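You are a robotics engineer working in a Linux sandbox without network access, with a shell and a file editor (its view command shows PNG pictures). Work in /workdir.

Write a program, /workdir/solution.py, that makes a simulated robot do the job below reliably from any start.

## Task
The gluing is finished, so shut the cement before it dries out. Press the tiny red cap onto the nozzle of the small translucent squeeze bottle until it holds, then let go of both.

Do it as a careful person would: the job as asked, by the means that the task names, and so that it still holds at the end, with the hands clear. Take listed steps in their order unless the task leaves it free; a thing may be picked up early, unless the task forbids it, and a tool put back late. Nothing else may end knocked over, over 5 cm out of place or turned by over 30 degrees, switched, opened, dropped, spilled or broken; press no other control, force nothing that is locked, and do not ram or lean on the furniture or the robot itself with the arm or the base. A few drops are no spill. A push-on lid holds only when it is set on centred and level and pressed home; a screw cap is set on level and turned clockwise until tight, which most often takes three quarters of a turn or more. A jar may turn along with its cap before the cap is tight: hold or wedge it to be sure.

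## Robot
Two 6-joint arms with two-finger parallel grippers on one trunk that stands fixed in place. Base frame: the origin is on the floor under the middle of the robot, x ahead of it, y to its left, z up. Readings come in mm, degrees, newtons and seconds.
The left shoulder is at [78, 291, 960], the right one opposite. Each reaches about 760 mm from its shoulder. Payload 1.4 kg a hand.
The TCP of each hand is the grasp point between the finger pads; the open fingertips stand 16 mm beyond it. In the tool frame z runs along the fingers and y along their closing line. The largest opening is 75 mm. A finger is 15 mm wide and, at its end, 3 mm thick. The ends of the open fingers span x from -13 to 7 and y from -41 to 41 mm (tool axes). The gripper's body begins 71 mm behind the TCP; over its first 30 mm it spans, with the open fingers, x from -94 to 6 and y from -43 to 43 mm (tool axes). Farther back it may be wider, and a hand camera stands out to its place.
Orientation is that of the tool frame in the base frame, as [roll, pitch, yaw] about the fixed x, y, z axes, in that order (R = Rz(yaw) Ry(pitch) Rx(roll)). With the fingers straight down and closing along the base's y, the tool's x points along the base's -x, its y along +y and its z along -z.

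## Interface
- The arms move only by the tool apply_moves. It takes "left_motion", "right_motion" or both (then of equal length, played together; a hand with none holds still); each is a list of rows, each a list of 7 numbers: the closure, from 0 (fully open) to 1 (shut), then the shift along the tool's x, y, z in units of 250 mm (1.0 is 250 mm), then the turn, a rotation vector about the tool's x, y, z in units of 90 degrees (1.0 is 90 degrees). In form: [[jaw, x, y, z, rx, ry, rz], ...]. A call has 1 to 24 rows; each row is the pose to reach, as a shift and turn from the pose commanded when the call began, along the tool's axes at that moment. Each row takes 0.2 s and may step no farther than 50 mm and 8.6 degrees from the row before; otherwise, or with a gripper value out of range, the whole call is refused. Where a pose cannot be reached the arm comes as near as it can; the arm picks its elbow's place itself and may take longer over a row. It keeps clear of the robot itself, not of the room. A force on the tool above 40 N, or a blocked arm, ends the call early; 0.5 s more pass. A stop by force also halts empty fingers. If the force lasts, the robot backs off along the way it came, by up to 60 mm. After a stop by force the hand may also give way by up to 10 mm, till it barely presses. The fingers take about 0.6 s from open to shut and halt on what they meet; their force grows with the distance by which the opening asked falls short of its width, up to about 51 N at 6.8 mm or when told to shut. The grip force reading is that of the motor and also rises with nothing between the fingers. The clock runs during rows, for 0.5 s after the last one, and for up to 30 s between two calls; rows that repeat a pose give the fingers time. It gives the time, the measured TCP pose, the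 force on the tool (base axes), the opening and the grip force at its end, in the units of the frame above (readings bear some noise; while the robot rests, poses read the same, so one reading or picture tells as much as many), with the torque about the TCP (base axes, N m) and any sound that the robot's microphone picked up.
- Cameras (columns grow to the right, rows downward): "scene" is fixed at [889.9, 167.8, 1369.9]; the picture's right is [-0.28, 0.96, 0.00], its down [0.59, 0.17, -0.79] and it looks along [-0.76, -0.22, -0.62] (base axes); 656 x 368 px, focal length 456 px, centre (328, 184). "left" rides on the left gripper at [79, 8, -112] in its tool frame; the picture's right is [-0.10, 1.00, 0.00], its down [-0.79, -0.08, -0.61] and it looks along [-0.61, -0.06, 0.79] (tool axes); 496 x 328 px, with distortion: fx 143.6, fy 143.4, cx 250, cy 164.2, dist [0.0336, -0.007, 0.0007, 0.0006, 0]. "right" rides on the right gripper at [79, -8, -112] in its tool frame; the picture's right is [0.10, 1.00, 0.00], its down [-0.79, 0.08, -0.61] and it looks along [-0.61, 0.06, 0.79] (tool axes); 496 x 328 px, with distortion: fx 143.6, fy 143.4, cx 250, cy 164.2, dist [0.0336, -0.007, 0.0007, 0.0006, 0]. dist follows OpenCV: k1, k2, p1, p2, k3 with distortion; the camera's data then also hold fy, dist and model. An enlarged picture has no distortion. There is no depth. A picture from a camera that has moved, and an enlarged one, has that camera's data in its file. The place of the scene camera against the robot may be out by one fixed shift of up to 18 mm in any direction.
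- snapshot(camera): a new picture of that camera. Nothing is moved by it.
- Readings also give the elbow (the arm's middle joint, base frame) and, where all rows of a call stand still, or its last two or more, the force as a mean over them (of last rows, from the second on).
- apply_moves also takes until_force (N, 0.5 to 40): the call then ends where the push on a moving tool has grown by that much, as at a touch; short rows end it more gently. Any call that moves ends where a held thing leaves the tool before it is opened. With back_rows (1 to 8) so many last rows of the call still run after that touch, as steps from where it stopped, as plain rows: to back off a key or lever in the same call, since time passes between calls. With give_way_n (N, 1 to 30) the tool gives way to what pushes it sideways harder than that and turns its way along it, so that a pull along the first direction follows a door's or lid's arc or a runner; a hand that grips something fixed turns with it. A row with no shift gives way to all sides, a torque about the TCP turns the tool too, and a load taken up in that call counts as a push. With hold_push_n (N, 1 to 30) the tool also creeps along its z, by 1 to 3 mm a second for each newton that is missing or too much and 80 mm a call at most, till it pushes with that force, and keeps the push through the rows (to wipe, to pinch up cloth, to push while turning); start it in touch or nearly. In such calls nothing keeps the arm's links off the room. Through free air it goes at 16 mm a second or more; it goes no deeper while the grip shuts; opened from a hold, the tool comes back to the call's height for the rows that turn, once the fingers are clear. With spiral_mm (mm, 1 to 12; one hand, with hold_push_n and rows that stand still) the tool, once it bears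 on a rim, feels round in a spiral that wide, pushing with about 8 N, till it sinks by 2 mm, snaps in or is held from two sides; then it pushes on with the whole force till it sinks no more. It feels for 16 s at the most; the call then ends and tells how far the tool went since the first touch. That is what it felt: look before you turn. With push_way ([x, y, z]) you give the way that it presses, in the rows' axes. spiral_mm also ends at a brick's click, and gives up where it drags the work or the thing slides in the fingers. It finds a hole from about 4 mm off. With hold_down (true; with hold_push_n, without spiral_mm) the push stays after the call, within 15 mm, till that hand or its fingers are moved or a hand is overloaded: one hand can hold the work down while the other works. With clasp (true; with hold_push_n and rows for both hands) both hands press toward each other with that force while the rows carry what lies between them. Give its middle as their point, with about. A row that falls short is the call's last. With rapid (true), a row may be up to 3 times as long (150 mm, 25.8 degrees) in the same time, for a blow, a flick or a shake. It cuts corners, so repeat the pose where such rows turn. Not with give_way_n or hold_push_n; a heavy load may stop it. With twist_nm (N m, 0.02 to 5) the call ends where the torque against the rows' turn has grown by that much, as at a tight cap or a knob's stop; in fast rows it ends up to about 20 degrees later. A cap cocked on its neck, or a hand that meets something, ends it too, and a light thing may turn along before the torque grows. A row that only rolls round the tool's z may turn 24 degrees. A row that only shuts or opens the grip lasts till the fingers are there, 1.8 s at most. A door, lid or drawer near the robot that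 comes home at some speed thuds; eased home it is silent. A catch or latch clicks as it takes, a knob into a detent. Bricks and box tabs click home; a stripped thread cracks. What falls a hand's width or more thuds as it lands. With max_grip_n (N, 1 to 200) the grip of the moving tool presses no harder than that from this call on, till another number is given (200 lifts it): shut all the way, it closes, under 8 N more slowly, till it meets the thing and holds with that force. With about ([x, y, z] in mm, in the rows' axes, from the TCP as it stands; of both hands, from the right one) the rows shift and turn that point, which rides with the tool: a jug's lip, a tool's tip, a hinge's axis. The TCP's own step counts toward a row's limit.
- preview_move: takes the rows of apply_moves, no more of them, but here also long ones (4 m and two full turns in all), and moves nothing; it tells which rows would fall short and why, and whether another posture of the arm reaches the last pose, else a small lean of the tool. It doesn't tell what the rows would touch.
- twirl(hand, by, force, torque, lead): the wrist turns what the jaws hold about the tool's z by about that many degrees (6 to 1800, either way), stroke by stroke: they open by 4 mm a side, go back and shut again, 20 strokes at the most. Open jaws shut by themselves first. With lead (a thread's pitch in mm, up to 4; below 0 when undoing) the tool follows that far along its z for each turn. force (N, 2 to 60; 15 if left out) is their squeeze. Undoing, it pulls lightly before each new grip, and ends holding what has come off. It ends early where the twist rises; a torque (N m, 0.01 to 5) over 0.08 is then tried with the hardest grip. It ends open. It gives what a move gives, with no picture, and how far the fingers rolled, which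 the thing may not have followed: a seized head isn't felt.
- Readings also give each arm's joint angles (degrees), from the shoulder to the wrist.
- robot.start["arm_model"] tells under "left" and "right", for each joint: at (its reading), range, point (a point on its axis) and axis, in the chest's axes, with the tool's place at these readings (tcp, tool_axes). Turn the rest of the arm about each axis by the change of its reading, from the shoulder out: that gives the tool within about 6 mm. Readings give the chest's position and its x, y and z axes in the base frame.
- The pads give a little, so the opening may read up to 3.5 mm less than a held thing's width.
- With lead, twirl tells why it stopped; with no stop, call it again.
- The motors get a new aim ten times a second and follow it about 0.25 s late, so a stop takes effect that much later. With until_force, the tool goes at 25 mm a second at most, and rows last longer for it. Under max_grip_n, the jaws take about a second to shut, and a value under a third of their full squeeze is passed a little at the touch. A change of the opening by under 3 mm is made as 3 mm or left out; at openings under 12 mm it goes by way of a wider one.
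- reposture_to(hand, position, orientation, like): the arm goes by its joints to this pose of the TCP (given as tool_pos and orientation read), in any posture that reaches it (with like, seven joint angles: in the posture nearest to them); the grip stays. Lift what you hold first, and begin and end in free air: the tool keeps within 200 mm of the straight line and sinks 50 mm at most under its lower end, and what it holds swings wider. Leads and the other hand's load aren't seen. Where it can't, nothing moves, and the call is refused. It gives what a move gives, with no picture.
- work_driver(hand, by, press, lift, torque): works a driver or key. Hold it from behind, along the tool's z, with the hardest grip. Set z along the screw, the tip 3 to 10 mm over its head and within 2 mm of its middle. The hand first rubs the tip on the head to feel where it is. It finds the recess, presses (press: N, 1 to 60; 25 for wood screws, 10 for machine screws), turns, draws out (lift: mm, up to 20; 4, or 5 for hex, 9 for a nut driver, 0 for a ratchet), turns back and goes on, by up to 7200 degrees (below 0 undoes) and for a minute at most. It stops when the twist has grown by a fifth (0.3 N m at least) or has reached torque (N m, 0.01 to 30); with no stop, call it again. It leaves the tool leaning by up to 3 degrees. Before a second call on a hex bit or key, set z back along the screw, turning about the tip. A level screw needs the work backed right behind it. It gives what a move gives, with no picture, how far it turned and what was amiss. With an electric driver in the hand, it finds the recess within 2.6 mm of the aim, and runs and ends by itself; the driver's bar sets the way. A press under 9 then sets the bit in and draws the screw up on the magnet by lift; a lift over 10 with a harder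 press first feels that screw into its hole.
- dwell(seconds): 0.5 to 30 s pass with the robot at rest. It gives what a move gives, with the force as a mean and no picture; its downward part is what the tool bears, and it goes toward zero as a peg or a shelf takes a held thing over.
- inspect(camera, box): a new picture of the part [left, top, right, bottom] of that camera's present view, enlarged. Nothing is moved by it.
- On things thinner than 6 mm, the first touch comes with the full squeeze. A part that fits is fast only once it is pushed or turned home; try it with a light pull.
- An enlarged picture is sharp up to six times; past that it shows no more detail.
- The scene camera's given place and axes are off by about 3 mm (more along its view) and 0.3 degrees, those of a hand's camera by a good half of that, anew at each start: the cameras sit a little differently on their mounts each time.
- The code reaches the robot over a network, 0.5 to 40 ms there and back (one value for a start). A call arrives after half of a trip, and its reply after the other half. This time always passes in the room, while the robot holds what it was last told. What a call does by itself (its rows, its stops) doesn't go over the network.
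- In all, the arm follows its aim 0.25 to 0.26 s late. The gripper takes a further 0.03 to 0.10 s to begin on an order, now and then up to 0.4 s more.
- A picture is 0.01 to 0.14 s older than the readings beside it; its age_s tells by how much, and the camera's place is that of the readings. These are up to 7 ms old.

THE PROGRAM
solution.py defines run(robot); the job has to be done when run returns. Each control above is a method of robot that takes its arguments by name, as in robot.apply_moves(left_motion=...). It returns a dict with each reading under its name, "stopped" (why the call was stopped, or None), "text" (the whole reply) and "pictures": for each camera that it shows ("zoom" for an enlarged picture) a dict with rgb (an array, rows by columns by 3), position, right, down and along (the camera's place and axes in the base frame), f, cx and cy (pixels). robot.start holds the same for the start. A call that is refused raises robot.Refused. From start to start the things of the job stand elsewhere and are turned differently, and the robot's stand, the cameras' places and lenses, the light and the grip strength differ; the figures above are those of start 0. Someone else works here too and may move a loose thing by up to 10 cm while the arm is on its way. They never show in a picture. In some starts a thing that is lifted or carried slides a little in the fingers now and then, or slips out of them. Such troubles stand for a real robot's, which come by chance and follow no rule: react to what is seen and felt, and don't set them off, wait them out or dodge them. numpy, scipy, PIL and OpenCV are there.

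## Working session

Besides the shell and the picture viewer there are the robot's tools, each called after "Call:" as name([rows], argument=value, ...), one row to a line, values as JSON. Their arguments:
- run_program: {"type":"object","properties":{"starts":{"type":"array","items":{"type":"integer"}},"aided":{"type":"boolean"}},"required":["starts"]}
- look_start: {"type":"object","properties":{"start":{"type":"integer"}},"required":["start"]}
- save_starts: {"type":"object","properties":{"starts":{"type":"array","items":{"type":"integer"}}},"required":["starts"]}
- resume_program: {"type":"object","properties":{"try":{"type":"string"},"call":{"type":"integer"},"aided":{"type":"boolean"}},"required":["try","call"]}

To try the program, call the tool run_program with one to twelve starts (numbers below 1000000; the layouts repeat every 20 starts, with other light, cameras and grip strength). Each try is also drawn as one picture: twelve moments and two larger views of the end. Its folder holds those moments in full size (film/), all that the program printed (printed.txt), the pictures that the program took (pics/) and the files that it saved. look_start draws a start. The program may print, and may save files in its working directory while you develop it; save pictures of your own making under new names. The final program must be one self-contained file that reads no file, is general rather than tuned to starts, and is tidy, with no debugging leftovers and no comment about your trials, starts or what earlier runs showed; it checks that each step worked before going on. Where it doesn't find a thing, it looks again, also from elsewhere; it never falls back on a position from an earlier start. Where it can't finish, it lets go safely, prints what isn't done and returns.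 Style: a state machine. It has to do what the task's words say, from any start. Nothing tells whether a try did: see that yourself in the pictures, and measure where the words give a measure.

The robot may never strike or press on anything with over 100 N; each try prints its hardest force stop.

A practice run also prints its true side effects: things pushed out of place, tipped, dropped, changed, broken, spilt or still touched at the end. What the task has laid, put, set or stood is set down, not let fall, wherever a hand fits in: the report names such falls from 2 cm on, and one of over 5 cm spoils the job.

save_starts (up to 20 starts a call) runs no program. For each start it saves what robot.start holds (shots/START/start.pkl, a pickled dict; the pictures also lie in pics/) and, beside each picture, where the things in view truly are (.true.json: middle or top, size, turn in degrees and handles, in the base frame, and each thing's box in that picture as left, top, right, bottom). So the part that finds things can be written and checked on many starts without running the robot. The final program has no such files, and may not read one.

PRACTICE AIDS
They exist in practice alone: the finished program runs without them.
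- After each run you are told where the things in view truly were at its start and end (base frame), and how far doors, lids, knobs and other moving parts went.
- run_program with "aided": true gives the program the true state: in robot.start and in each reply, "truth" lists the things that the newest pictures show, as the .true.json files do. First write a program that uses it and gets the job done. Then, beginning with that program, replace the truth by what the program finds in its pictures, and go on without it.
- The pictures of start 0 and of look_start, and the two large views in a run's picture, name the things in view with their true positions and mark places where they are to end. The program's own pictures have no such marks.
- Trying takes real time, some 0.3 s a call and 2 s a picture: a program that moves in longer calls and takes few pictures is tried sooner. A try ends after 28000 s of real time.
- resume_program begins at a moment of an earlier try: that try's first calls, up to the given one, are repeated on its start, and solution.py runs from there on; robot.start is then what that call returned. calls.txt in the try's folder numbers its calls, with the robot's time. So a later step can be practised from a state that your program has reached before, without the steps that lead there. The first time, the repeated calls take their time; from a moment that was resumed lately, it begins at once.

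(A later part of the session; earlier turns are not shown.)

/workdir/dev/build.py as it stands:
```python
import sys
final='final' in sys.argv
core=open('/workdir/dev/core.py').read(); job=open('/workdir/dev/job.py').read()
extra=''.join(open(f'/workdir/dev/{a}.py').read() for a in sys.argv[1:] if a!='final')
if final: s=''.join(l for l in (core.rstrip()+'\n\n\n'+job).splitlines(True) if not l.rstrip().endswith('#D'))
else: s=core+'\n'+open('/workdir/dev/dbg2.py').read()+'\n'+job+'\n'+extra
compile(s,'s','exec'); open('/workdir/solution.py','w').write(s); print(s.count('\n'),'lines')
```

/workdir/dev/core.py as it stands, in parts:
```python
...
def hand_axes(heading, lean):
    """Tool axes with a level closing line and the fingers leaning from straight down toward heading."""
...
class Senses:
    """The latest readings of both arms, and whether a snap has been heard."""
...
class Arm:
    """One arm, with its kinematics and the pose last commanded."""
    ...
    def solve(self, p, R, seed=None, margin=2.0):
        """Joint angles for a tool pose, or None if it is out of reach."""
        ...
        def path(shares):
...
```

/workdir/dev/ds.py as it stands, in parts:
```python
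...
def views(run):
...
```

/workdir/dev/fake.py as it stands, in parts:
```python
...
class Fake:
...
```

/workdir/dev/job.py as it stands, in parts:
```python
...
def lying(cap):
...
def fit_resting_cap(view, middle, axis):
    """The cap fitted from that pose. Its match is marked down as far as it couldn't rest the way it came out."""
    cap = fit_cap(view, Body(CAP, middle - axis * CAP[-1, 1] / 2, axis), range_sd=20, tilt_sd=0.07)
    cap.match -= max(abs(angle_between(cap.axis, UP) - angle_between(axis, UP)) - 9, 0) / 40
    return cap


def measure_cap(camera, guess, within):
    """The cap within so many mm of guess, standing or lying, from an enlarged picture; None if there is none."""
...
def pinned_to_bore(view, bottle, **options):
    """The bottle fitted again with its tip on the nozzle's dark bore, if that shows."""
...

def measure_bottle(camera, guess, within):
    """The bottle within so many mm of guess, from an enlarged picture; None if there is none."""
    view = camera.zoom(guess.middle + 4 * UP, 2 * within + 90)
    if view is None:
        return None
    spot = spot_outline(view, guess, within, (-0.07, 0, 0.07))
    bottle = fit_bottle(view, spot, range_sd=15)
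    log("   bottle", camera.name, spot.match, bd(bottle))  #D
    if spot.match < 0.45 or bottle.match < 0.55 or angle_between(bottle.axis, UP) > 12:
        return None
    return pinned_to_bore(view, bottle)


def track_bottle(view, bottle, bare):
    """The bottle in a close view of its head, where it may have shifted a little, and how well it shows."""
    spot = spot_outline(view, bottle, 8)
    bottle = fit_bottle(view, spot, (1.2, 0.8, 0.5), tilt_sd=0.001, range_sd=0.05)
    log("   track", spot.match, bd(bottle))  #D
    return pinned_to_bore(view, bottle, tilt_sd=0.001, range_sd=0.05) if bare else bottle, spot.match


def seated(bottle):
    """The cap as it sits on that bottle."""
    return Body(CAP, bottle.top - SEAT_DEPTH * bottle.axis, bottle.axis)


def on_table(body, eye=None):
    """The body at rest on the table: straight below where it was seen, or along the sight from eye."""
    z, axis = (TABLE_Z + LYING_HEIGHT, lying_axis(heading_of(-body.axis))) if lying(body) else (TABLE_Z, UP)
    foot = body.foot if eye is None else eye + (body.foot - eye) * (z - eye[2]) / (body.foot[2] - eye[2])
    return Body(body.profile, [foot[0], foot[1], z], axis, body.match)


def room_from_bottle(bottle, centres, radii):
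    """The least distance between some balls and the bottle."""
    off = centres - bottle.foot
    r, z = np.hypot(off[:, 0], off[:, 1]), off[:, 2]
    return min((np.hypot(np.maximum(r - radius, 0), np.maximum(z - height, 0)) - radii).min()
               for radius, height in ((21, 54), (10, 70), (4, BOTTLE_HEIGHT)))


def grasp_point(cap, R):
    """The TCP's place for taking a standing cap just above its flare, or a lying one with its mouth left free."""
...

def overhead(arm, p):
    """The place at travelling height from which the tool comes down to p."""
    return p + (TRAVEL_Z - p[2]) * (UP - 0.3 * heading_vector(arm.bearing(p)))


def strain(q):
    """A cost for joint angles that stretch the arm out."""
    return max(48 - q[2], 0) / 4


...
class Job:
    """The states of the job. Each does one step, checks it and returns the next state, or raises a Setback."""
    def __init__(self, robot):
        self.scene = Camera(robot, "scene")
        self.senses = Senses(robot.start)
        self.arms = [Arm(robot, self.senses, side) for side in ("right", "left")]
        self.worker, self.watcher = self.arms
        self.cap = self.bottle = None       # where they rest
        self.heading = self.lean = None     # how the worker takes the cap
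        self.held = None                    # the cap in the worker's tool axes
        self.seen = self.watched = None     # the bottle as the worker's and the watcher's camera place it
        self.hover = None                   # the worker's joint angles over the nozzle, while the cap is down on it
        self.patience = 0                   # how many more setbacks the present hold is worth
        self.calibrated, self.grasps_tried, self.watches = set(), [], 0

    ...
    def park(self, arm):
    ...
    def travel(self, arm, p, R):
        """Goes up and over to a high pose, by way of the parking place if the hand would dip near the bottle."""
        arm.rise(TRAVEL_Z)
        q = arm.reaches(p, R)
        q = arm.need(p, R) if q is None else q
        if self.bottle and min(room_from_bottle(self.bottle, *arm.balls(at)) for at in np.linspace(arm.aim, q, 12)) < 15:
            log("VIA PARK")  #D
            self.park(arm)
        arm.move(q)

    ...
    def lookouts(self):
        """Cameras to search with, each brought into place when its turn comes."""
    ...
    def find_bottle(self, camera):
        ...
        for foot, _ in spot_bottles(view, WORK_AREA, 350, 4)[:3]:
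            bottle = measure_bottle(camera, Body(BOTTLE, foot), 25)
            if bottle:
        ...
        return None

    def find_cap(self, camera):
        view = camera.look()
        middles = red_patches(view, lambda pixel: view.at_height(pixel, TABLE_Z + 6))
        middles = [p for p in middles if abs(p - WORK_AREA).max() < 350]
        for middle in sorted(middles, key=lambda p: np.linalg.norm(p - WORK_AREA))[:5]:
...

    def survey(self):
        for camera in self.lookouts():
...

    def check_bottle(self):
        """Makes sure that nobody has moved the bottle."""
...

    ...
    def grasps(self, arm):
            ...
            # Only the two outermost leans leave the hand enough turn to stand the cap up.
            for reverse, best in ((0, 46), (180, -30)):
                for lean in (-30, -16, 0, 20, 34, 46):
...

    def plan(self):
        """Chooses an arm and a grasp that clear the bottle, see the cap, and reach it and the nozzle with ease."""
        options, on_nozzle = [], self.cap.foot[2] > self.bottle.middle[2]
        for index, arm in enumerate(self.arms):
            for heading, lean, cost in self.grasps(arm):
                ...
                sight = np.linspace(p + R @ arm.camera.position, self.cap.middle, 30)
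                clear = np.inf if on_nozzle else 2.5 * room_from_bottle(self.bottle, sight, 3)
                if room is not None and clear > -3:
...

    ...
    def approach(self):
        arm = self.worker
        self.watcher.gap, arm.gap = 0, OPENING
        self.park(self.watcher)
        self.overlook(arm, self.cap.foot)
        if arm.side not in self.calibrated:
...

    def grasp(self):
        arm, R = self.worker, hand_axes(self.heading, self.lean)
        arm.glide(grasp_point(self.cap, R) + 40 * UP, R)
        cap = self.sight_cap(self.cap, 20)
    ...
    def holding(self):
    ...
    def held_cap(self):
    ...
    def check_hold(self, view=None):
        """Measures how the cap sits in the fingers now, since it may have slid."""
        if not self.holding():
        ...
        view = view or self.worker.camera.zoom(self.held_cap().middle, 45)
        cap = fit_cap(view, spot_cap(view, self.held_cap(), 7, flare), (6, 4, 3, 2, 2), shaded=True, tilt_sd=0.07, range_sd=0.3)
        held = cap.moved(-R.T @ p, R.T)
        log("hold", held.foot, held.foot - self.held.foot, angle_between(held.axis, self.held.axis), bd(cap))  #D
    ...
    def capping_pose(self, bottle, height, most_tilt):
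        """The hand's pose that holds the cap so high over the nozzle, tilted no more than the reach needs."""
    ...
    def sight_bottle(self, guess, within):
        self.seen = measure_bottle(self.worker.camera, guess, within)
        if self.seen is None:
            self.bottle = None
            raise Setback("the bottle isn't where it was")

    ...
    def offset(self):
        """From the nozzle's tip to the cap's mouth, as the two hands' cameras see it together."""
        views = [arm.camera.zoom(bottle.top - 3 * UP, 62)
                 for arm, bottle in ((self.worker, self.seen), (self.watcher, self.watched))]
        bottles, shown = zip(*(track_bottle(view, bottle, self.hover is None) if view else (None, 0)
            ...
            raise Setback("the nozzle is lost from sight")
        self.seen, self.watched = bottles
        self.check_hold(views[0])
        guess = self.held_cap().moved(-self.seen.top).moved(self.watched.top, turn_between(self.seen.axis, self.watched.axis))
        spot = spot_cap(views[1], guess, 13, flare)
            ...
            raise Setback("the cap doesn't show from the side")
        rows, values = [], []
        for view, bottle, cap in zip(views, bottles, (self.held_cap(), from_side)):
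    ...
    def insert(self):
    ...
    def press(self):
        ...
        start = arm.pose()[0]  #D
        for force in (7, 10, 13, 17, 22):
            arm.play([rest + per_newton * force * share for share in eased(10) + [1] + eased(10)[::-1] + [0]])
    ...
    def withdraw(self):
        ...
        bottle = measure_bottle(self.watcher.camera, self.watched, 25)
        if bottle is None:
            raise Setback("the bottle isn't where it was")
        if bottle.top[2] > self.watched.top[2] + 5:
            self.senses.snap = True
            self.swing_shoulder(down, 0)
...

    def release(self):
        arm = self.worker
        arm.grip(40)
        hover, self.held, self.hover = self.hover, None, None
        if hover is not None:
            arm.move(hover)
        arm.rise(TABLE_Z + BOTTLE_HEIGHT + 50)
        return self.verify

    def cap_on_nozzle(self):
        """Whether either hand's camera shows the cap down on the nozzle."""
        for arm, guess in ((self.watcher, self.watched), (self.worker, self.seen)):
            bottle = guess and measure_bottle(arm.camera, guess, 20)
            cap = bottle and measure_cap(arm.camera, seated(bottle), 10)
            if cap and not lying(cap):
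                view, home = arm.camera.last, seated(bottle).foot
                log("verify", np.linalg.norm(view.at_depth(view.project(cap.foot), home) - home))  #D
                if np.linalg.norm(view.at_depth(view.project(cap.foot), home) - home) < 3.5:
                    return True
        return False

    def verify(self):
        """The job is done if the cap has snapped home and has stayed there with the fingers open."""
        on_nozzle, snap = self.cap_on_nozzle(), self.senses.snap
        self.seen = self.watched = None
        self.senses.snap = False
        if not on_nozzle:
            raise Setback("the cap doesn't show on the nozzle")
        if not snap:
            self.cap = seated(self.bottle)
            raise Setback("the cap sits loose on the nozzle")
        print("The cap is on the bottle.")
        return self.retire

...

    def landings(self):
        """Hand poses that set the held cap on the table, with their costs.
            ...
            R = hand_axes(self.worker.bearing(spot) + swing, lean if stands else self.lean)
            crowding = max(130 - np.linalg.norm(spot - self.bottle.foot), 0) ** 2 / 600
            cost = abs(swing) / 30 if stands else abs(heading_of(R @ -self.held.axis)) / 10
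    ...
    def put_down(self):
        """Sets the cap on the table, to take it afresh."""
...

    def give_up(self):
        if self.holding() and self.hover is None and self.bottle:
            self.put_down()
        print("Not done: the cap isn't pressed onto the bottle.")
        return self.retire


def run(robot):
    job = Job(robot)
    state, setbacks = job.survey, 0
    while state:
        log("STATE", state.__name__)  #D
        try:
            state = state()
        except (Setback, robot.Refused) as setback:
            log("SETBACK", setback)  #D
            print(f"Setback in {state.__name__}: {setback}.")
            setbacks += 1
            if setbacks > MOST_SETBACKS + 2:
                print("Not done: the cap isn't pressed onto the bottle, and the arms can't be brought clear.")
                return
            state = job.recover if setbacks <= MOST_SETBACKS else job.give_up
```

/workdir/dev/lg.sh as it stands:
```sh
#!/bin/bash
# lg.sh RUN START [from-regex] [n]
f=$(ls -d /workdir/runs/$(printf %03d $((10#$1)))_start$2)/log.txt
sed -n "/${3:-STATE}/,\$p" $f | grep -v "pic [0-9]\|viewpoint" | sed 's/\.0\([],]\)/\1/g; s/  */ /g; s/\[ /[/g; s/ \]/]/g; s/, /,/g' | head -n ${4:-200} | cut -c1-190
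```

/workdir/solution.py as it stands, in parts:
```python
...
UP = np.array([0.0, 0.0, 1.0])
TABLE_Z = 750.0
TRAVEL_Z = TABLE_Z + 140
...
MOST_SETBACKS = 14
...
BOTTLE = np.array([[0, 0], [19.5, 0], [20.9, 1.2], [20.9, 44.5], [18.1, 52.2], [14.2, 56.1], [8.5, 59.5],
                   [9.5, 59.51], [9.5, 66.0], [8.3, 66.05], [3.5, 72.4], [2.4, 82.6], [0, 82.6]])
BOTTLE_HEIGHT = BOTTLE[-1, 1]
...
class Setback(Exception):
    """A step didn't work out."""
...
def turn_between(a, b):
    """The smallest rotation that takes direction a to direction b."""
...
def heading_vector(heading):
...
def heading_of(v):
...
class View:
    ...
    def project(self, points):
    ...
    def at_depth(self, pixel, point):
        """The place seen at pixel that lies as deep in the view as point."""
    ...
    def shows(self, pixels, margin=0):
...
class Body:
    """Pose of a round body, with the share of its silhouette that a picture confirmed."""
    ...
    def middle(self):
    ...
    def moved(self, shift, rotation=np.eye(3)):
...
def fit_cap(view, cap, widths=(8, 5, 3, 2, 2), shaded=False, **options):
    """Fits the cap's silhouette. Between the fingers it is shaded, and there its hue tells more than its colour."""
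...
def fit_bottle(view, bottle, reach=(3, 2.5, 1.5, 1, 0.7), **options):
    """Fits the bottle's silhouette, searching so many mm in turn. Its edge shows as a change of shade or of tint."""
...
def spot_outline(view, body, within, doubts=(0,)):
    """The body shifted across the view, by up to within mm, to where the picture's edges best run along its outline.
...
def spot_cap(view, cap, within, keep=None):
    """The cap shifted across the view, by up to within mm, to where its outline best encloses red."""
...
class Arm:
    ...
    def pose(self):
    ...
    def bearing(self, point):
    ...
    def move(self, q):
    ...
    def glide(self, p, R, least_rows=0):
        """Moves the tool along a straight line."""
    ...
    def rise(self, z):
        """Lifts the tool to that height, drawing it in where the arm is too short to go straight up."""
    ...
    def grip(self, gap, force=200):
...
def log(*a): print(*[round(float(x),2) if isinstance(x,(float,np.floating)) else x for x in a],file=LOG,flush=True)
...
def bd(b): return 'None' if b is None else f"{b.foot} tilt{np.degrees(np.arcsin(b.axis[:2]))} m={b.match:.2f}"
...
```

```bash
cd /workdir && python3 - <<'E'
s=open('dev/job.py').read()
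def rep(a,b,n=1):
    global s
    assert s.count(a)==n,(a,s.count(a)); s=s.replace(a,b)
def between(a,b,new):
    global s
    i=s.index(a); j=s.index(b,i); s=s[:i]+new+s[j:]
rep("range_sd=20, tilt_sd=0.07)","roll_sd=0.07, pitch_sd=0.07, range_sd=20)")
rep("def measure_bottle(camera, guess, within):","def measure_bottle(camera, guess, within, least_match=0.55):")
rep("bottle.match < 0.55 or","bottle.match < least_match or")
between("def track_bottle","def seated",'''def track_bottle(view, bottle, bare):
    """The bottle in a close view of its head, where it may have shifted a little, and how well it shows."""
    upright = dict(roll_sd=0.001, pitch_sd=0.001, range_sd=0.05)
    spot = spot_outline(view, bottle, 8)
    bottle = fit_bottle(view, spot, (1.2, 0.8, 0.5), **upright)
    log("   track", spot.match, bd(bottle))  #D
    return pinned_to_bore(view, bottle, **upright) if bare else bottle, spot.match


''')
rep('''def on_table(body''','''def shows_capped(camera, guess):
    """Whether that camera shows the cap down on the nozzle of the bottle that stands near guess."""
    bottle = measure_bottle(camera, guess, 35)
    cap = bottle and measure_cap(camera, seated(bottle), 10)
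    if cap is None or lying(cap):
        return False
    view, home = camera.last, seated(bottle).foot
    log("verify", np.linalg.norm(view.at_depth(view.project(cap.foot), home) - home))  #D
    return np.linalg.norm(view.at_depth(view.project(cap.foot), home) - home) < 3.5


def on_table(body''')
rep('''    off = centres - bottle.foot
''','''    if bottle is None:
        return np.inf
    off = centres - bottle.foot
''')
between("def overhead","def strain",'''def above(arm, p, height=None):
    """A place on the slanting way by which the tool comes down to p: so high over it, or at travelling height."""
    return p + (TRAVEL_Z - p[2] if height is None else height) * (UP - 0.3 * heading_vector(arm.bearing(p)))


''')
s=s.replace("overhead(","above(")
rep('''        self.patience = 0                   # how many more setbacks the present hold is worth
''','''        self.height = None                  # how high the cap hovers over the nozzle
        self.patience = 0                   # how many more setbacks the present hold is worth
        self.done = False
''')
rep("if self.bottle and min(room_from_bottle","if min(room_from_bottle")
rep("measure_bottle(camera, Body(BOTTLE, foot), 25)","measure_bottle(camera, Body(BOTTLE, foot), 25, least_match=0.7)")
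rep('''    def find_cap(self, camera):
''','''    def find_cap(self, camera):
        if self.bottle and shows_capped(camera, self.bottle):
            return seated(self.bottle)
''')
between("    def survey","    def check_bottle",'''    def cap_on_nozzle(self):
        return self.cap.foot[2] > self.bottle.middle[2]

    def survey(self):
        """Finds the bottle, and the cap unless it is in the hand, with one camera after another."""
        self.bottle = self.seen = self.watched = None
        for camera in self.lookouts():
            self.bottle = self.bottle or self.find_bottle(camera)
            if self.bottle and self.held:
                return self.carry
            self.cap = self.cap or (None if self.held else self.find_cap(camera))
            log("survey", bd(self.cap), bd(self.bottle))  #D
            if self.bottle and self.cap:
                self.done = self.senses.snap and self.cap_on_nozzle()
                return self.retire if self.done else self.plan
        print("The", "cap" if self.bottle else "bottle", "can't be found.")
        return self.give_up

''')
rep('''        top = above(arm, p)
        way = np.vstack([p, np.linspace(p + 40 * UP, top, 4)])
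''','''        top = above(arm, p)
        way = np.vstack([p, np.linspace(p + 14 * UP, top, 5)])
''')
between("            for reverse, best in","            return\n",'''            for reverse, best in ((0, (46, 52)), (180, (-30,))):
                for lean in (-30, -16, 0, 20, 34, 46, 52):
                    yield heading_of(-self.cap.axis) + reverse, lean, abs(lean - 25) / 10 + (0 if lean in best else 20)
''')
rep("        options, on_nozzle = [], self.cap.foot[2] > self.bottle.middle[2]\n","        options, self.senses.snap = [], False\n")
rep("np.inf if on_nozzle else","np.inf if self.cap_on_nozzle() else")
rep("arm.glide(grasp_point(self.cap, R) + 40 * UP, R)","arm.glide(above(arm, grasp_point(self.cap, R), 35), R)")
rep('''        """Measures how the cap sits in the fingers now, since it may have slid."""''','''        """Measures how the cap sits in the fingers now, since it may have slid. Its pitch doesn't show from here."""''')
rep('''        cap = fit_cap(view, spot_cap(view, self.held_cap(), 7, flare), (6, 4, 3, 2, 2), shaded=True, tilt_sd=0.07, range_sd=0.3)
''','''        spot = spot_cap(view, self.held_cap(), 7, flare)
        cap = fit_cap(view, spot, (6, 4, 3, 2, 2), shaded=True, roll_sd=0.07, pitch_sd=0.001, range_sd=0.3)
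''')
rep('''        if self.seen is None:
            self.bottle = None
''','''        if self.seen is None:
''')
rep('''        arm = self.worker
        self.park(self.watcher)
        p, R = self.capping_pose(self.bottle, 25, 12)''','''        arm = self.worker
        if self.patience <= 0:
            return self.put_down
        p, R = self.capping_pose(self.bottle, 25, 12)''')
between("        guess = self.held_cap().moved(-self.seen.top)","        rows, values = [], []",'''        to_watcher = turn_between(self.seen.axis, self.watched.axis)
        spot = spot_cap(views[1], self.held_cap().moved(-self.seen.top).moved(self.watched.top, to_watcher), 13, flare)
        from_side = fit_cap(views[1], spot, (5, 3, 2, 2), roll_sd=0.15, pitch_sd=0.001, range_sd=0.1, keep=flare)
        log("   side", spot.match, bd(from_side))  #D
        if from_side.match < 0.4:
            raise Setback("the cap doesn't show from the side")
        self.held.axis = self.worker.pose()[1].T @ to_watcher.T @ from_side.axis
''')
rep('''        """From the nozzle's tip to the cap's mouth, as the two hands' cameras see it together."""''','''        """From the nozzle's tip to the cap's mouth, as the two hands' cameras see it together.

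        The view from the side also tells the held cap's pitch."""''')
rep("(7, 10, 13, 17, 22)","(7, 10, 13, 16)")
rep('''        self.watched = bottle
        return self.align
''','''        self.watched = bottle
        return self.align if self.patience > 0 else self.put_down
''')
between("    def release","    def landings",'''    def release(self):
        """Opens the fingers and lifts them off the way they came."""
        arm, hover = self.worker, self.hover
        arm.grip(22 if hover is None and not self.senses.snap else 40)
        self.held = self.hover = None
        if hover is not None:
            arm.move(hover)
        arm.rise(TABLE_Z + BOTTLE_HEIGHT + 50)
        return self.verify

    def verify(self):
        """The job is done if the cap has snapped home and has stayed there with the fingers open."""
        looks = (self.watcher.camera, self.watched), (self.worker.camera, self.seen)
        self.done = self.senses.snap and any(guess and shows_capped(camera, guess) for camera, guess in looks)
        return self.retire if self.done else self.survey

    def retire(self):
        self.park(self.watcher)
        self.park(self.worker)
        return None

    # Getting over a setback.

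    def recover(self):
        """Goes on from wherever things are now."""
        self.patience -= 1
        if self.done:
            return self.retire
        if self.senses.snap or not self.holding():
            return self.release
        return self.survey if self.hover is None else self.withdraw

''')
rep("max(130 - np.linalg.norm(spot - self.bottle.foot), 0)","max(110 - room_from_bottle(self.bottle, spot[None], 0), 0)")
rep('''        self.seen = self.watched = None
        self.park(self.watcher)
        self.travel(arm, above(arm, p), R)''','''        self.park(self.watcher)
        self.travel(arm, above(arm, p), R)''')
s=s[:s.index("    def give_up")]+'''    def give_up(self):
        """Leaves the cap on the table or on the nozzle, whichever it is nearer to."""
        if self.holding() and self.hover is None:
            self.put_down()
        self.release()
        return self.retire


def run(robot):
    job = Job(robot)
    state, setbacks = job.survey, 0
    while state and setbacks < MOST_SETBACKS + 3:
        log("STATE", state.__name__)  #D
        try:
            state = state()
        except (Setback, robot.Refused, ValueError) as setback:
            log("SETBACK", setback, __import__("traceback").format_exc() if isinstance(setback, ValueError) else "")  #D
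            print(f"Setback in {state.__name__}: {setback}.")
            setbacks += 1
            state = job.recover if setbacks < MOST_SETBACKS else job.give_up
    print("The cap is pressed onto the bottle." if job.done else "Not done: the cap isn't pressed onto the bottle.")
'''
open('dev/job.py','w').write(s)
E
python3 dev/build.py; grep -n "tilt_sd" solution.py
```

```text
1216 lines
```

Call:
run_program(starts=[128,129,123,143,148,149,133,136], aided=true)

```text
start 128: the program ran to its end; ended at 86 s after 60 calls; force stops 0; side effects: none; picture: runs/038_start128/film.png
truly, at the start (base frame, mm): squeeze bottle of plastic cement middle [639.0, 30.0, 791.0], turned 175.0 degrees; square yellow-rimmed tray middle [539.0, 346.0, 760.0], turned -42.0 degrees; red cap of the cement bottle middle [643.0, -49.0, 756.0], turned -45.0 degrees
truly, at the end (base frame, mm): squeeze bottle of plastic cement middle [639.0, 30.0, 791.0], turned 175.0 degrees; square yellow-rimmed tray middle [539.0, 346.0, 760.0], turned -42.0 degrees
The cap is pressed onto the bottle.

start 129: the program ran to its end; ended at 82 s after 55 calls; force stops 0; side effects: none; picture: runs/038_start129/film.png
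truly, at the start (base frame, mm): squeeze bottle of plastic cement middle [613.0, 101.0, 791.0], turned 117.0 degrees; square yellow-rimmed tray middle [504.0, 311.0, 760.0], turned -42.0 degrees; red cap of the cement bottle middle [608.0, -85.0, 756.0], turned -45.0 degrees
truly, at the end (base frame, mm): squeeze bottle of plastic cement middle [613.0, 101.0, 791.0], turned 117.0 degrees; square yellow-rimmed tray middle [504.0, 311.0, 760.0], turned -42.0 degrees; red cap of the cement bottle middle [613.0, 101.0, 834.0], turned -32.0 degrees; sponge middle [375.0, 658.0, 769.0]
The cap is pressed onto the bottle.

start 123: the program ran to its end; ended at 98 s after 66 calls; force stops 0; side effects: none; picture: runs/038_start123/film.png
truly, at the start (base frame, mm): squeeze bottle of plastic cement middle [556.0, 19.0, 791.0], turned 150.0 degrees; square yellow-rimmed tray middle [504.0, 381.0, 760.0], turned -42.0 degrees; red cap of the cement bottle middle [608.0, -14.0, 756.0], turned -45.0 degrees
truly, at the end (base frame, mm): squeeze bottle of plastic cement middle [558.0, 19.0, 791.0], turned 150.0 degrees; square yellow-rimmed tray middle [504.0, 381.0, 760.0], turned -42.0 degrees; red cap of the cement bottle middle [558.0, 19.0, 834.0], turned -93.0 degrees
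truly, parts that move: thumb key of the lighter slides from 0 (shut) to 5 (open) mm: -0 at the start, -0 to -0 on the way, -0 at the end
The cap is pressed onto the bottle.

start 143: the program ran to its end; ended at 95 s after 60 calls; force stops 0; side effects: none; picture: runs/038_start143/film.png
truly, at the start (base frame, mm): squeeze bottle of plastic cement middle [556.0, 19.0, 791.0], turned 150.0 degrees; square yellow-rimmed tray middle [504.0, 381.0, 760.0], turned -42.0 degrees; red cap of the cement bottle middle [608.0, -14.0, 756.0], turned -45.0 degrees
truly, at the end (base frame, mm): squeeze bottle of plastic cement middle [557.0, 19.0, 791.0], turned 151.0 degrees; square yellow-rimmed tray middle [504.0, 381.0, 760.0], turned -42.0 degrees; red cap of the cement bottle middle [557.0, 19.0, 834.0], turned -72.0 degrees
The cap is pressed onto the bottle.

start 148: the program ran to its end; ended at 650 s after 414 calls; force stops 1, the hardest at 40 N; side effects: none; picture: runs/038_start148/film.png
truly, at the start (base frame, mm): squeeze bottle of plastic cement middle [639.0, 30.0, 791.0], turned 175.0 degrees; square yellow-rimmed tray middle [540.0, 346.0, 760.0], turned -42.0 degrees
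truly, at the end (base frame, mm): squeeze bottle of plastic cement middle [642.0, 31.0, 791.0], turned 174.0 degrees; square yellow-rimmed tray middle [521.0, 351.0, 760.0], turned -47.0 degrees
truly, parts that move: thumb key of the lighter slides from 0 (shut) to 5 (open) mm: -0 at the start, -0 to -0 on the way, -0 at the end
Setback in align: the right arm stopped short.
Setback in grasp: the cap isn't where it was.
Setback in grasp: the cap isn't where it was.
Setback in grasp: the cap isn't where it was.
Setback in grasp: the cap isn't where it was.
Setback in grasp: the cap isn't where it was.
Setback in grasp: the fingers don't come to rest round the cap.
Setback in grasp: the cap isn't where it was.
Setback in grasp: the cap isn't where it was.
Setback in carry: the bottle isn't where it was.
Setback in carry: the bottle isn't where it was.
Setback in carry: the bottle isn't where it was.
The cap is pressed onto the bottle.

start 149: the program ran to its end; ended at 82 s after 55 calls; force stops 0; side effects: none; picture: runs/038_start149/film.png
truly, at the start (base frame, mm): squeeze bottle of plastic cement middle [613.0, 101.0, 791.0], turned 117.0 degrees; square yellow-rimmed tray middle [504.0, 310.0, 760.0], turned -42.0 degrees; red cap of the cement bottle middle [608.0, -85.0, 756.0], turned -45.0 degrees
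truly, at the end (base frame, mm): squeeze bottle of plastic cement middle [617.0, 102.0, 791.0], turned 118.0 degrees; square yellow-rimmed tray middle [504.0, 310.0, 760.0], turned -42.0 degrees; red cap of the cement bottle middle [617.0, 102.0, 834.0], turned -29.0 degrees; sponge middle [375.0, 658.0, 769.0]
The cap is pressed onto the bottle.

start 133: the program ran to its end; ended at 78 s after 52 calls; force stops 0; side effects: none; picture: runs/038_start133/film.png
truly, at the start (base frame, mm): squeeze bottle of plastic cement middle [513.0, -103.0, 791.0], turned -153.0 degrees; square yellow-rimmed tray middle [469.0, 275.0, 760.0], turned -42.0 degrees; red cap of the cement bottle middle [573.0, -120.0, 756.0], turned -45.0 degrees
truly, at the end (base frame, mm): squeeze bottle of plastic cement middle [514.0, -103.0, 791.0], turned -154.0 degrees; square yellow-rimmed tray middle [469.0, 275.0, 760.0], turned -42.0 degrees; red cap of the cement bottle middle [514.0, -103.0, 834.0], turned -31.0 degrees; sponge middle [339.0, 622.0, 769.0]; mobile phone middle [612.0, 429.0, 754.0], turned 23.0 degrees
The cap is pressed onto the bottle.

start 136: the program ran to its end; ended at 142 s after 107 calls; force stops 0; side effects: none; picture: runs/038_start136/film.png
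truly, at the start (base frame, mm): squeeze bottle of plastic cement middle [523.0, -14.0, 791.0], turned 145.0 degrees; square yellow-rimmed tray middle [433.0, 310.0, 760.0], turned -42.0 degrees; red cap of the cement bottle middle [537.0, -85.0, 756.0], turned -45.0 degrees
truly, at the end (base frame, mm): squeeze bottle of plastic cement middle [523.0, -14.0, 791.0], turned 145.0 degrees; square yellow-rimmed tray middle [433.0, 310.0, 760.0], turned -42.0 degrees; red cap of the cement bottle middle [523.0, -14.0, 834.0], turned -51.0 degrees; sponge middle [304.0, 658.0, 769.0]; mobile phone middle [577.0, 464.0, 754.0], turned 23.0 degrees
Setback in grasp: the cap isn't where it was.
Setback in grasp: the cap isn't where it was.
The cap is pressed onto the bottle.
```

```bash
cd /workdir && dev/lg.sh 38 136 "STATE grasp" 60 | cut -c1-150 | grep -v "bore\|bottle s"; echo; dev/lg.sh 38 148 "STATE grasp" 400 | grep -v "track\|bore\|side \|bottle s" | cut -c1-170 | head -75
```

```text
STATE grasp
 > right t=17.7 p=[526.9 -87.7 817.7] F=[-3.7 -2.1 0.6] gap=21.6 gf=0.0 squ[523,-14,791]t0 red[537,-85,756]t0 
 cap right [538.33 -78.59 760.08] tilt[-2.48 -0.55] m=1.00
 > right t=20.9 p=[534. -80.2 795.3] F=[-3.2 -2.5 0.1] gap=21.6 gf=0.1 squ[523,-14,791]t0 red[537,-85,756]t0 
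 cap right [537.43 -80.32 759.53] tilt[-2.8 -0.93] m=1.00
grasp [-1.98 -1.33 -16.97] [0.28 -0.71 -2.39]
 > right t=23.9 p=[533.9 -83.4 778.1] F=[-3.2 -2.8 0.9] gap=21.6 gf=0.1 squ[523,-14,791]t0 red[537,-85,756]t0 
 cap right [537.08 -80.8 759.03] tilt[-1.64 -1.03] m=0.47
SETBACK the cap isn't where it was 
STATE recover
STATE release
 > right t=25.1 p=[534. -83.3 778.1] F=[-3.4 -1.4 -0.1] gap=21.6 gf=0.0 squ[523,-14,791]t0 red[537,-85,756]t0 
 > right t=28.0 p=[530.5 -84.2 870.6] F=[0.3 1. -1.9] gap=21.6 gf=0.1 squ[523,-14,791]t0 red[537,-85,756]t0 
STATE verify
STATE survey
 > right t=29.2 p=[530.9 -83.8 879.5] F=[0.1 -0.2 -3.1] gap=21.6 gf=0.2 squ[523,-14,791]t0 red[537,-85,756]t0 
 > right t=32.3 p=[423.7 -216.8 943.8] F=[3.5 1.6 0.6] gap=21.6 gf=0.0 squ[523,-14,791]t0 red[537,-85,756]t0 
 > right t=35.5 p=[262.2 -298.3 999.2] F=[2.5 -0.1 1.3] gap=21.6 gf=0.1 squ[523,-14,791]t0 red[537,-85,756]t0 
 cap scene [546.26 -92.32 765.43] tilt[0.31 -0.37] m=0.99
survey [538.35 -88.21 750.] tilt[0. 0.] m=0.99 [523.04 -15.92 750.] tilt[0. 0.] m=0.87
STATE plan
plan [1.97 0. 43.88 34.]
STATE approach
 > right t=40.6 p=[385.1 -157.8 912.] F=[0.8 -0.2 1.1] gap=74.9 gf=0.1 squ[523,-14,791]t0 red[537,-85,756]t0 
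 > right t=43.0 p=[501.1 -104.4 892.3] F=[-3.5 -2. -0.4] gap=22.1 gf=0.1 squ[523,-14,791]t0 red[537,-85,756]t0 
 cap right [543.72 -79.28 760.95] tilt[-2.48 -0.65] m=0.99
STATE grasp
 > right t=45.7 p=[529.9 -88.4 817.3] F=[-3.3 -2. 1.1] gap=22.1 gf=0.1 squ[523,-14,791]t0 red[537,-85,756]t0 
 cap right [538.74 -78.42 758.92] tilt[-2.55 -0.65] m=1.00
 > right t=48.9 p=[537.1 -80.5 793.9] F=[0.8 -0.1 1.2] gap=22.1 gf=0.2 squ[523,-14,791]t0 red[537,-85,756]t0 
 cap right [538.49 -81.15 759.05] tilt[-2.93 -1.1] m=1.00
grasp [-3.14 -0.6 -15.83] [-1.28 -0.07 -1.95]
 > right t=51.9 p=[534.3 -82.6 779.5] F=[-1. -0.2 1.] gap=22.1 gf=0.0 squ[523,-14,791]t0 red[537,-85,756]t0 
 cap right [538.06 -80.44 758.35] tilt[-3.05 -1.61] m=0.58
SETBACK the cap isn't where it was 
STATE recover
STATE release
 > right t=53.1 p=[534.3 -82.6 779.5] F=[0. 0.3 0.] gap=22.1 gf=0.0 squ[523,-14,791]t0 red[537,-85,756]t0 
 > right t=56.0 p=[532. -84.3 871.3] F=[2.3 0.9 -1.8] gap=22.1 gf=0.1 squ[523,-14,791]t0 red[537,-85,756]t0 
STATE verify
STATE survey
 > right t=57.2 p=[532.2 -84.2 879.] F=[-0.5 0.2 -3.] gap=22.1 gf=0.1 squ[523,-14,791]t0 red[537,-85,756]t0 
 > right t=61.7 p=[261.4 -299.2 998.4] F=[1.5 1.1 -0.4] gap=22.1 gf=0.0 squ[523,-14,791]t0 red[537,-85,756]t0 
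 cap scene [546.57 -92.48 766.04] tilt[0.36 -0.41] m=0.97
survey [538.35 -88.21 750.] tilt[0. 0.] m=0.97 [522.98 -15.9 750.] tilt[0. 0.] m=0.88
STATE plan
plan [2.25 0. 33.88 42.]
STATE approach
 > right t=67.4 p=[382.7 -158.7 914.6] F=[-0.6 -1.4 1.1] gap=74.9 gf=0.1 squ[523,-14,791]t0 red[537,-85,756]t0 
 > right t=70.5 p=[496.6 -106.4 889.8] F=[-5. -1.7 0.] gap=21.8 gf=0.1 squ[523,-14,791]t0 red[537,-85,756]t0 

STATE grasp
 > right t=18.1 p=[639. -49.4 829.4] F=[-6.3 -3.4 1.] gap=21.9 gf=0.0 squ[639,30,791]t0 red[643,-49,756]t0 
 cap right [647.37 -43.52 767.74] tilt[-3.96 1.07] m=1.00
 > right t=21.1 p=[640.7 -44.4 803.5] F=[-0.2 -0.6 0.5] gap=21.9 gf=0.0 squ[639,30,791]t0 red[643,-49,756]t0 
 cap right [646.12 -45.37 767.77] tilt[-5.63 0.01] m=1.00
grasp [-3.12 -1.35 -17.92] [-0.59 -1.22 -3.89]
 > right t=24.3 p=[639.8 -47. 786.7] F=[0.6 0.9 0.9] gap=21.9 gf=0.1 squ[639,30,791]t0 red[643,-49,756]t0 
 cap right [644.66 -45.22 767.66] tilt[-7.01 -0.94] m=0.97
grasp [-2.72 0.68 -1.25] [-1.65 -1.76 -4.96]
 > right t=27.0 p=[637.2 -47.3 785.6] F=[0.2 1.6 1.] gap=21.9 gf=0.0 squ[639,30,791]t0 red[643,-49,756]t0 
 cap right [644.52 -45.34 767.87] tilt[-7.54 -0.77] m=0.94
grasp [-0.39 -0.17 0.07] [-1.13 -1.64 -4.52]
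 > right t=28.8 p=[637. -47.1 785.5] F=[-0.9 -0.3 1.5] gap=6.8 gf=33.8 squ[639,30,791]t0 red[643,-50,756]t0 
 > right t=30.1 p=[630. -50.4 793.6] F=[0.1 0. -2.5] gap=6.8 gf=33.6 squ[639,30,791]t0 red[636,-53,763]t2 
hold [8.52 -0.18 17.29] [-0.09 -0.01 0.04] 0.18 [636.82 -48.7 775.66] tilt[-5.56 -0.03] m=0.64
STATE carry
pose tilt 1 lean 43.22
 > right t=32.6 p=[633.8 -49.2 876.1] F=[-0.6 0.3 -2.4] gap=6.8 gf=34.0 squ[639,30,791]t0 red[639,-52,846]t2 
 > right t=35.3 p=[619.3 7. 905.5] F=[-8.8 -4.4 -2.] gap=6.8 gf=33.8 squ[639,30,791]t0 red[623,0,876]t6 
hold [8.52 -0.17 17.3] [-0. 0.01 0.02] 0.14 [624.7 9.41 887.14] tilt[-1.8 -0.45] m=0.65
 bottle right 0.56 [645.61 39.33 770.54] tilt[0.76 2.75] m=0.59
pose tilt 10 lean 50.26
 > right t=38.0 p=[642.6 40.7 905.2] F=[-10.1 -6.1 -1.2] gap=6.8 gf=33.4 squ[639,30,791]t0 red[643,31,873]t2 
 bottle right 0.69 [658.47 44.1 771.52] tilt[-5.47 -0.59] m=0.88
STATE watch
VIEW 23 85 38 45 29.07 103.86
 > left t=41.3 p=[488.6 251.7 963.3] F=[-4.5 1.3 -2.4] gap=0.0 gf=40.4 squ[639,30,791]t0 red[643,31,875]t2 
 > left t=44.5 p=[670.6 161.9 898.4] F=[-8.2 1.8 -0.2] gap=0.0 gf=40.4 squ[639,30,791]t0 red[643,31,875]t2 
 bottle left 0.62 [645.84 17.55 763.33] tilt[-2.43 2.4] m=0.85
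VIEW 23 100 28 58 26.41 100.87
 > left t=47.7 p=[684.6 130.6 922.] F=[-2.9 -0.6 -0.9] gap=0.0 gf=40.6 squ[639,30,791]t0 red[643,32,875]t2 
 bottle left 0.65 [643.55 22.24 762.87] tilt[-2.02 2.58] m=0.89
STATE align
pose tilt 0 lean 49.1
 > right t=50.8 p=[638.4 38.1 877.3] F=[5.6 3.3 -0.4] gap=6.8 gf=33.5 squ[639,30,791]t0 red[636,30,844]t1 
 bottle right 0.83 [658.21 43. 772.57] tilt[-6.04 -1.34] m=0.84
hold [8.49 -0.18 17.4] [-0.02 -0. 0.1] 0.49 [645.2 40.92 859.39] tilt[-5.87 -1.65] m=0.65
 offset [-2.93 0.37 5.26] misfit [0. -0.01 0. 0.01]
align [-2.93 0.37 5.26] [-3.32 0.13] 1.04 [1.49 0.6 7.38]
 > right t=54.1 p=[628.1 31.7 841.8] F=[1.5 0.8 -2.4] gap=6.8 gf=33.6 squ[640,30,791]t0 red[621,20,808]t7 ['stops so far: 1,the hardest at 40 N','stopped in row 11 (right
still > right t=55.2 p=[631.9 35.4 854.] F=[-2.4 -1.3 -0.8] gap=0.3 gf=0.1 squ[641,31,791]t0 red[585,180,754]t96
SETBACK the right arm stopped short 
STATE recover
STATE release
 > right t=56.3 p=[632. 35.9 857.2] F=[-4.7 -2.9 -0.1] gap=22.1 gf=0.0 squ[641,31,791]t0 red[587,181,754]t96 ['stops so far: 1,the hardest at 40 N'] 
 > right t=58.7 p=[616.8 26.9 886.8] F=[9.9 5.3 0.2] gap=22.1 gf=0.1 squ[641,31,791]t0 red[587,181,754]t96 ['stops so far: 1,the hardest at 40 N'] 
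STATE verify
STATE survey
 > right t=60.0 p=[617.9 27. 898.3] F=[-4.1 -2.2 -1.6] gap=22.1 gf=0.0 squ[641,31,791]t0 red[587,181,754]t96 ['stops so far: 1,the hardest at 40 N'] 
 > right t=63.5 p=[497. -180.9 973.3] F=[5.5 1.8 1.7] gap=22.1 gf=0.0 squ[641,31,791]t0 red[587,181,754]t96 ['stops so far: 1,the hardest at 40 N'] 
 > right t=67.1 p=[263.2 -299.8 997.8] F=[3.3 -0.1 0.7] gap=22.1 gf=0.1 squ[641,31,791]t0 red[587,181,754]t96 ['stops so far: 1,the hardest at 40 N'] 
 > left t=70.2 p=[505.5 226.2 965.3] F=[4.4 -1.3 1.2] gap=0.0 gf=40.2 squ[641,31,791]t0 red[587,181,754]t96 ['stops so far: 1,the hardest at 40 N'] 
 > left t=73.3 p=[260.5 294.2 1002.5] F=[2.6 -1.3 2.4] gap=0.0 gf=39.9 squ[641,31,791]t0 red[587,181,754]t96 ['stops so far: 1,the hardest at 40 N'] 
 cap scene [583.06 163. 757.] tilt[-9.65 77.16] m=1.00
survey [582.23 162.94 754.7] tilt[-9.68 77.84] m=1.00 [634.32 18.59 750.] tilt[0. 0.] m=0.87
STATE plan
plan [4.1 1. -80.24 46.]
STATE approach
 > left t=78.3 p=[412.7 205. 913.] F=[-2.4 0.8 0.5] gap=74.8 gf=0.0 squ[641,31,791]t0 red[587,181,754]t96 ['stops so far: 1,the hardest at 40 N'] 
fingers [2.35 0.02 -0.63]
 > left t=81.9 p=[473.8 190.7 903.1] F=[-4.9 -0.6 -1.4] gap=21.6 gf=0.0 squ[641,31,791]t0 red[587,181,754]t96 ['stops so far: 1,the hardest at 40 N'] 
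 > left t=85.5 p=[540. 181.6 892.5] F=[-6.1 -0.6 -0.2] gap=21.6 gf=0.1 squ[641,31,791]t0 red[587,181,754]t96 ['stops so far: 1,the hardest at 40 N'] 
 cap left [592.51 171.72 756.72] tilt[-9.84 77.64] m=0.87
STATE grasp
 > left t=88.4 p=[574.1 184.1 805.1] F=[-1.3 0.9 0.8] gap=21.6 gf=0.1 squ[641,31,791]t0 red[587,181,754]t96 ['stops so far: 1,the hardest at 40 N'] 
 cap left [591.97 163.01 752.81] tilt[1.7 -72.62] m=0.50
SETBACK the cap isn't where it was 
STATE recover
STATE release
 > left t=89.5 p=[574.2 184.5 804.9] F=[-6.3 -1. 0.4] gap=21.6 gf=0.1 squ[641,31,791]t0 red[587,181,754]t96 ['stops so far: 1,the hardest at 40 N'] 
 > left t=92.1 p=[575.2 185.4 873.1] F=[-0.3 -1.2 -2.7] gap=21.6 gf=0.1 squ[641,31,791]t0 red[587,181,754]t96 ['stops so far: 1,the hardest at 40 N'] 
STATE verify
STATE survey
 > left t=93.2 p=[574.9 185.2 879.2] F=[-1.8 -0.9 -2.] gap=21.6 gf=0.2 squ[641,31,791]t0 red[587,181,754]t96 ['stops so far: 1,the hardest at 40 N'] 
 > left t=96.8 p=[431.8 246.9 965.7] F=[5.8 -0.4 0.3] gap=21.6 gf=0.1 squ[641,31,791]t0 red[587,181,754]t96 ['stops so far: 1,the hardest at 40 N'] 
```

```bash
cd /workdir && ls runs/038_start148 | head; sed -n 36,50p runs/038_start148/calls.txt | cut -c1-200; grep -n "stopped in row 11" runs/038_start148/log.txt | cut -c1-700; grep -n "^plan" runs/038_start148/log.txt; grep -B1 "m=0\.[0-6][0-9]$" runs/038_start136/log.txt runs/038_start148/log.txt | grep -B1 "  cap" | grep pic | tr '\n' ' '
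```

```text
calls.txt
film
film.png
log.txt
pics
printed.txt
solution.py
views.pkl
36 47.7 s inspect
37 50.8 s apply_moves
38 50.8 s inspect
39 51.1 s inspect
40 51.1 s inspect
41 54.1 s apply_moves
42 55.2 s reposture_to
43 56.3 s apply_moves
44 58.7 s apply_moves
45 60.0 s apply_moves
46 63.5 s apply_moves
47 67.1 s apply_moves
48 70.2 s apply_moves
49 73.3 s apply_moves
50 73.4 s snapshot
95:  > right t=54.1 p=[628.1  31.7 841.8] F=[ 1.5  0.8 -2.4] gap=6.8 gf=33.6 squ[640.0, 30.0, 791.0]t0 red[621.0, 20.0, 808.0]t7 ['stops so far: 1, the hardest at 40 N', 'stopped in row 11 (right hand): the force on the tool passed its limit at 40 N (the readings are from after the stop); the commanded pose is now the measured one'] 
19:plan [ 2.8   0.   22.44 49.  ]
122:plan [  4.1    1.   -80.24  46.  ]
162:plan [  4.7    1.   -80.26  52.  ]
199:plan [  7.5    1.    99.67 -30.  ]
252:plan [ 12.1    1.   -80.26  46.  ]
293:plan [ 12.7    1.   -80.31  52.  ]
331:plan [ 15.5    1.    99.68 -30.  ]
398:plan [ 20.1    1.   -80.32  46.  ]
442:plan [ 20.7   1.  -80.4  52. ]
483:plan [ 22.9    1.   -80.45  34.  ]
547:plan [ 2.1   0.   -0.06 46.  ]
605:plan [ 3.4   0.   33.77 52.  ]
721:plan [  4.8    1.   -36.14  49.  ]
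runs/038_start136/log.txt-    pic 12 runs/038_start136/log.txt-    pic 24 runs/038_start136/log.txt-    pic 36 runs/038_start148/log.txt-    pic 33 runs/038_start148/log.txt-    pic 56 runs/038_start148/log.txt-    pic 57 runs/038_start148/log.txt-    pic 68 runs/038_start148/log.txt-    pic 78 runs/038_start148/log.txt-    pic 116 
```

```bash
cd /workdir && cat > dev/q1.py <<'E'
exec(open('dev/t1.py').read().split("if __name__")[0]); sys.path.insert(0,'dev'); from fake import Fake
def log(*a): pass
f=Fake(8); a=Arm(f,Senses(f.start),'right'); print(a.limits.T, a.points)
for lean in (43,46,49,52,55,58,61):
    print(lean,[None if (q:=a.solve(np.array([x,40,z]),hand_axes(30,lean),np.array([30,55,60,40,90,0]))) is None else q[1:4].round(0).tolist() for x,z in((630,870),(638,877),(642,885),(645,893),(643,905))])
E
python3 dev/q1.py
```

```text
[[-148.  -88.    2.  -88.    2. -118.]
 [ 173.  118.  175.   88.  178.  118.]] [[  60.  -300.   918.9]
 [  74.9 -286.7  959.8]
 [ 114.6 -251.5 1218.4]
 [ 302.9  -84.2 1230.6]
 [ 333.1  -57.4 1157. ]
 [ 303.9  -83.4 1121.3]]
43 [None, None, None, None, None]
46 [[72.0, 26.0, 36.0], None, None, None, None]
49 [[65.0, 41.0, 25.0], [69.0, 32.0, 30.0], [73.0, 22.0, 36.0], None, None]
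52 [[61.0, 50.0, 16.0], [64.0, 44.0, 20.0], [65.0, 39.0, 24.0], [67.0, 35.0, 27.0], [66.0, 33.0, 29.0]]
55 [[59.0, 57.0, 9.0], [61.0, 52.0, 12.0], [61.0, 49.0, 15.0], [62.0, 45.0, 18.0], [61.0, 45.0, 19.0]]
58 [[57.0, 63.0, 2.0], [58.0, 59.0, 5.0], [59.0, 56.0, 7.0], [59.0, 53.0, 10.0], [58.0, 53.0, 11.0]]
61 [[55.0, 68.0, -4.0], [57.0, 64.0, -2.0], [57.0, 62.0, 1.0], [57.0, 59.0, 3.0], [56.0, 59.0, 4.0]]
```

```bash
cd /workdir && cat > dev/q2.py <<'E'
import glob,re,numpy as np
np.set_printoptions(precision=1,suppress=True,linewidth=200)
V=lambda l:[np.array(x.split(),float) for x in re.findall(r'\[(.*?)\]',l)]
rows=[]
for f in sorted(glob.glob('runs/03[034578]_*/log.txt')):
    T=open(f).read(); L=T.split('\n')
    sv=V([l for l in L if l.startswith('survey') and 'None' not in l][0]); cap0,bot0=sv[0],sv[2]
    i=[k for k,l in enumerate(L) if l.startswith('hold')][0]; c=[l for l in L[:i] if l.startswith('   cap')][-1]; side=c.split()[1]; c=V(c)
    j=L.index('STATE align'); b=V([l for l in L[j:] if l.startswith('   bottle')][0])
    sh=np.array([60,-300 if side=='right' else 300.]); u=lambda p:(p[:2]-sh)/np.linalg.norm(p[:2]-sh)
    rows.append((np.linalg.norm(cap0[:2]-sh),c[1]@u(cap0),(c[0]-cap0)[:2]@u(cap0),c[0][2]-750,np.linalg.norm(bot0[:2]-sh),b[1]@u(bot0),(b[0]-bot0)[:2]@u(bot0),b[0][2]-750))
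R=np.array(rows)
for name,o in(('cap',0),('bottle',4)):
  for lo,hi in((0,450),(450,520),(520,570),(570,610),(610,700)):
    m=R[(R[:,o]>=lo)&(R[:,o]<hi)][:,o:o+4]
    if len(m): print(name,lo,hi,len(m),'tilt',np.percentile(m[:,1],[0,50,100]),'dr',np.percentile(m[:,2],[0,50,100]),'dz',np.percentile(m[:,3],[0,50,100]))
E
python3 dev/q2.py; python3 dev/g5.py 4 38_136:11,12,24,36 38_148:32,33,56,68,78,116,117,118
```

```text
cap 450 520 4 tilt [-1.2  0.8  2.1] dr [ 7.2  9.9 16.8] dz [-5.  -1.2  4.9]
cap 520 570 25 tilt [-3.8 -1.   3.8] dr [-11.6   2.1  14.2] dz [-4.1  4.1 10.4]
cap 570 610 16 tilt [-7.8 -0.8  2.4] dr [-12.4   2.3  21. ] dz [-7.6  3.9 16.4]
cap 610 700 17 tilt [-8.1 -5.8  2. ] dr [-5.9  6.3 15.5] dz [-5.6 12.5 18.8]
bottle 0 450 17 tilt [-4.3 -1.3  2.4] dr [-10.2  10.   28.2] dz [-3.8  4.5 13.5]
bottle 450 520 21 tilt [-4.7  0.5  3. ] dr [-11.8   4.2  15.9] dz [-7.9 -1.  11.9]
bottle 520 570 6 tilt [-4.4 -2.  -0.3] dr [-10.5   8.9  15.3] dz [ 0.3  6.6 11.6]
bottle 570 610 11 tilt [-4.6 -2.2  2.9] dr [-1.2 10.3 21.9] dz [-7.3  9.7 11.6]
bottle 610 700 7 tilt [-7.  -6.6 -5.9] dr [ 9.8 27.8 36.4] dz [21.  21.8 22.6]
```

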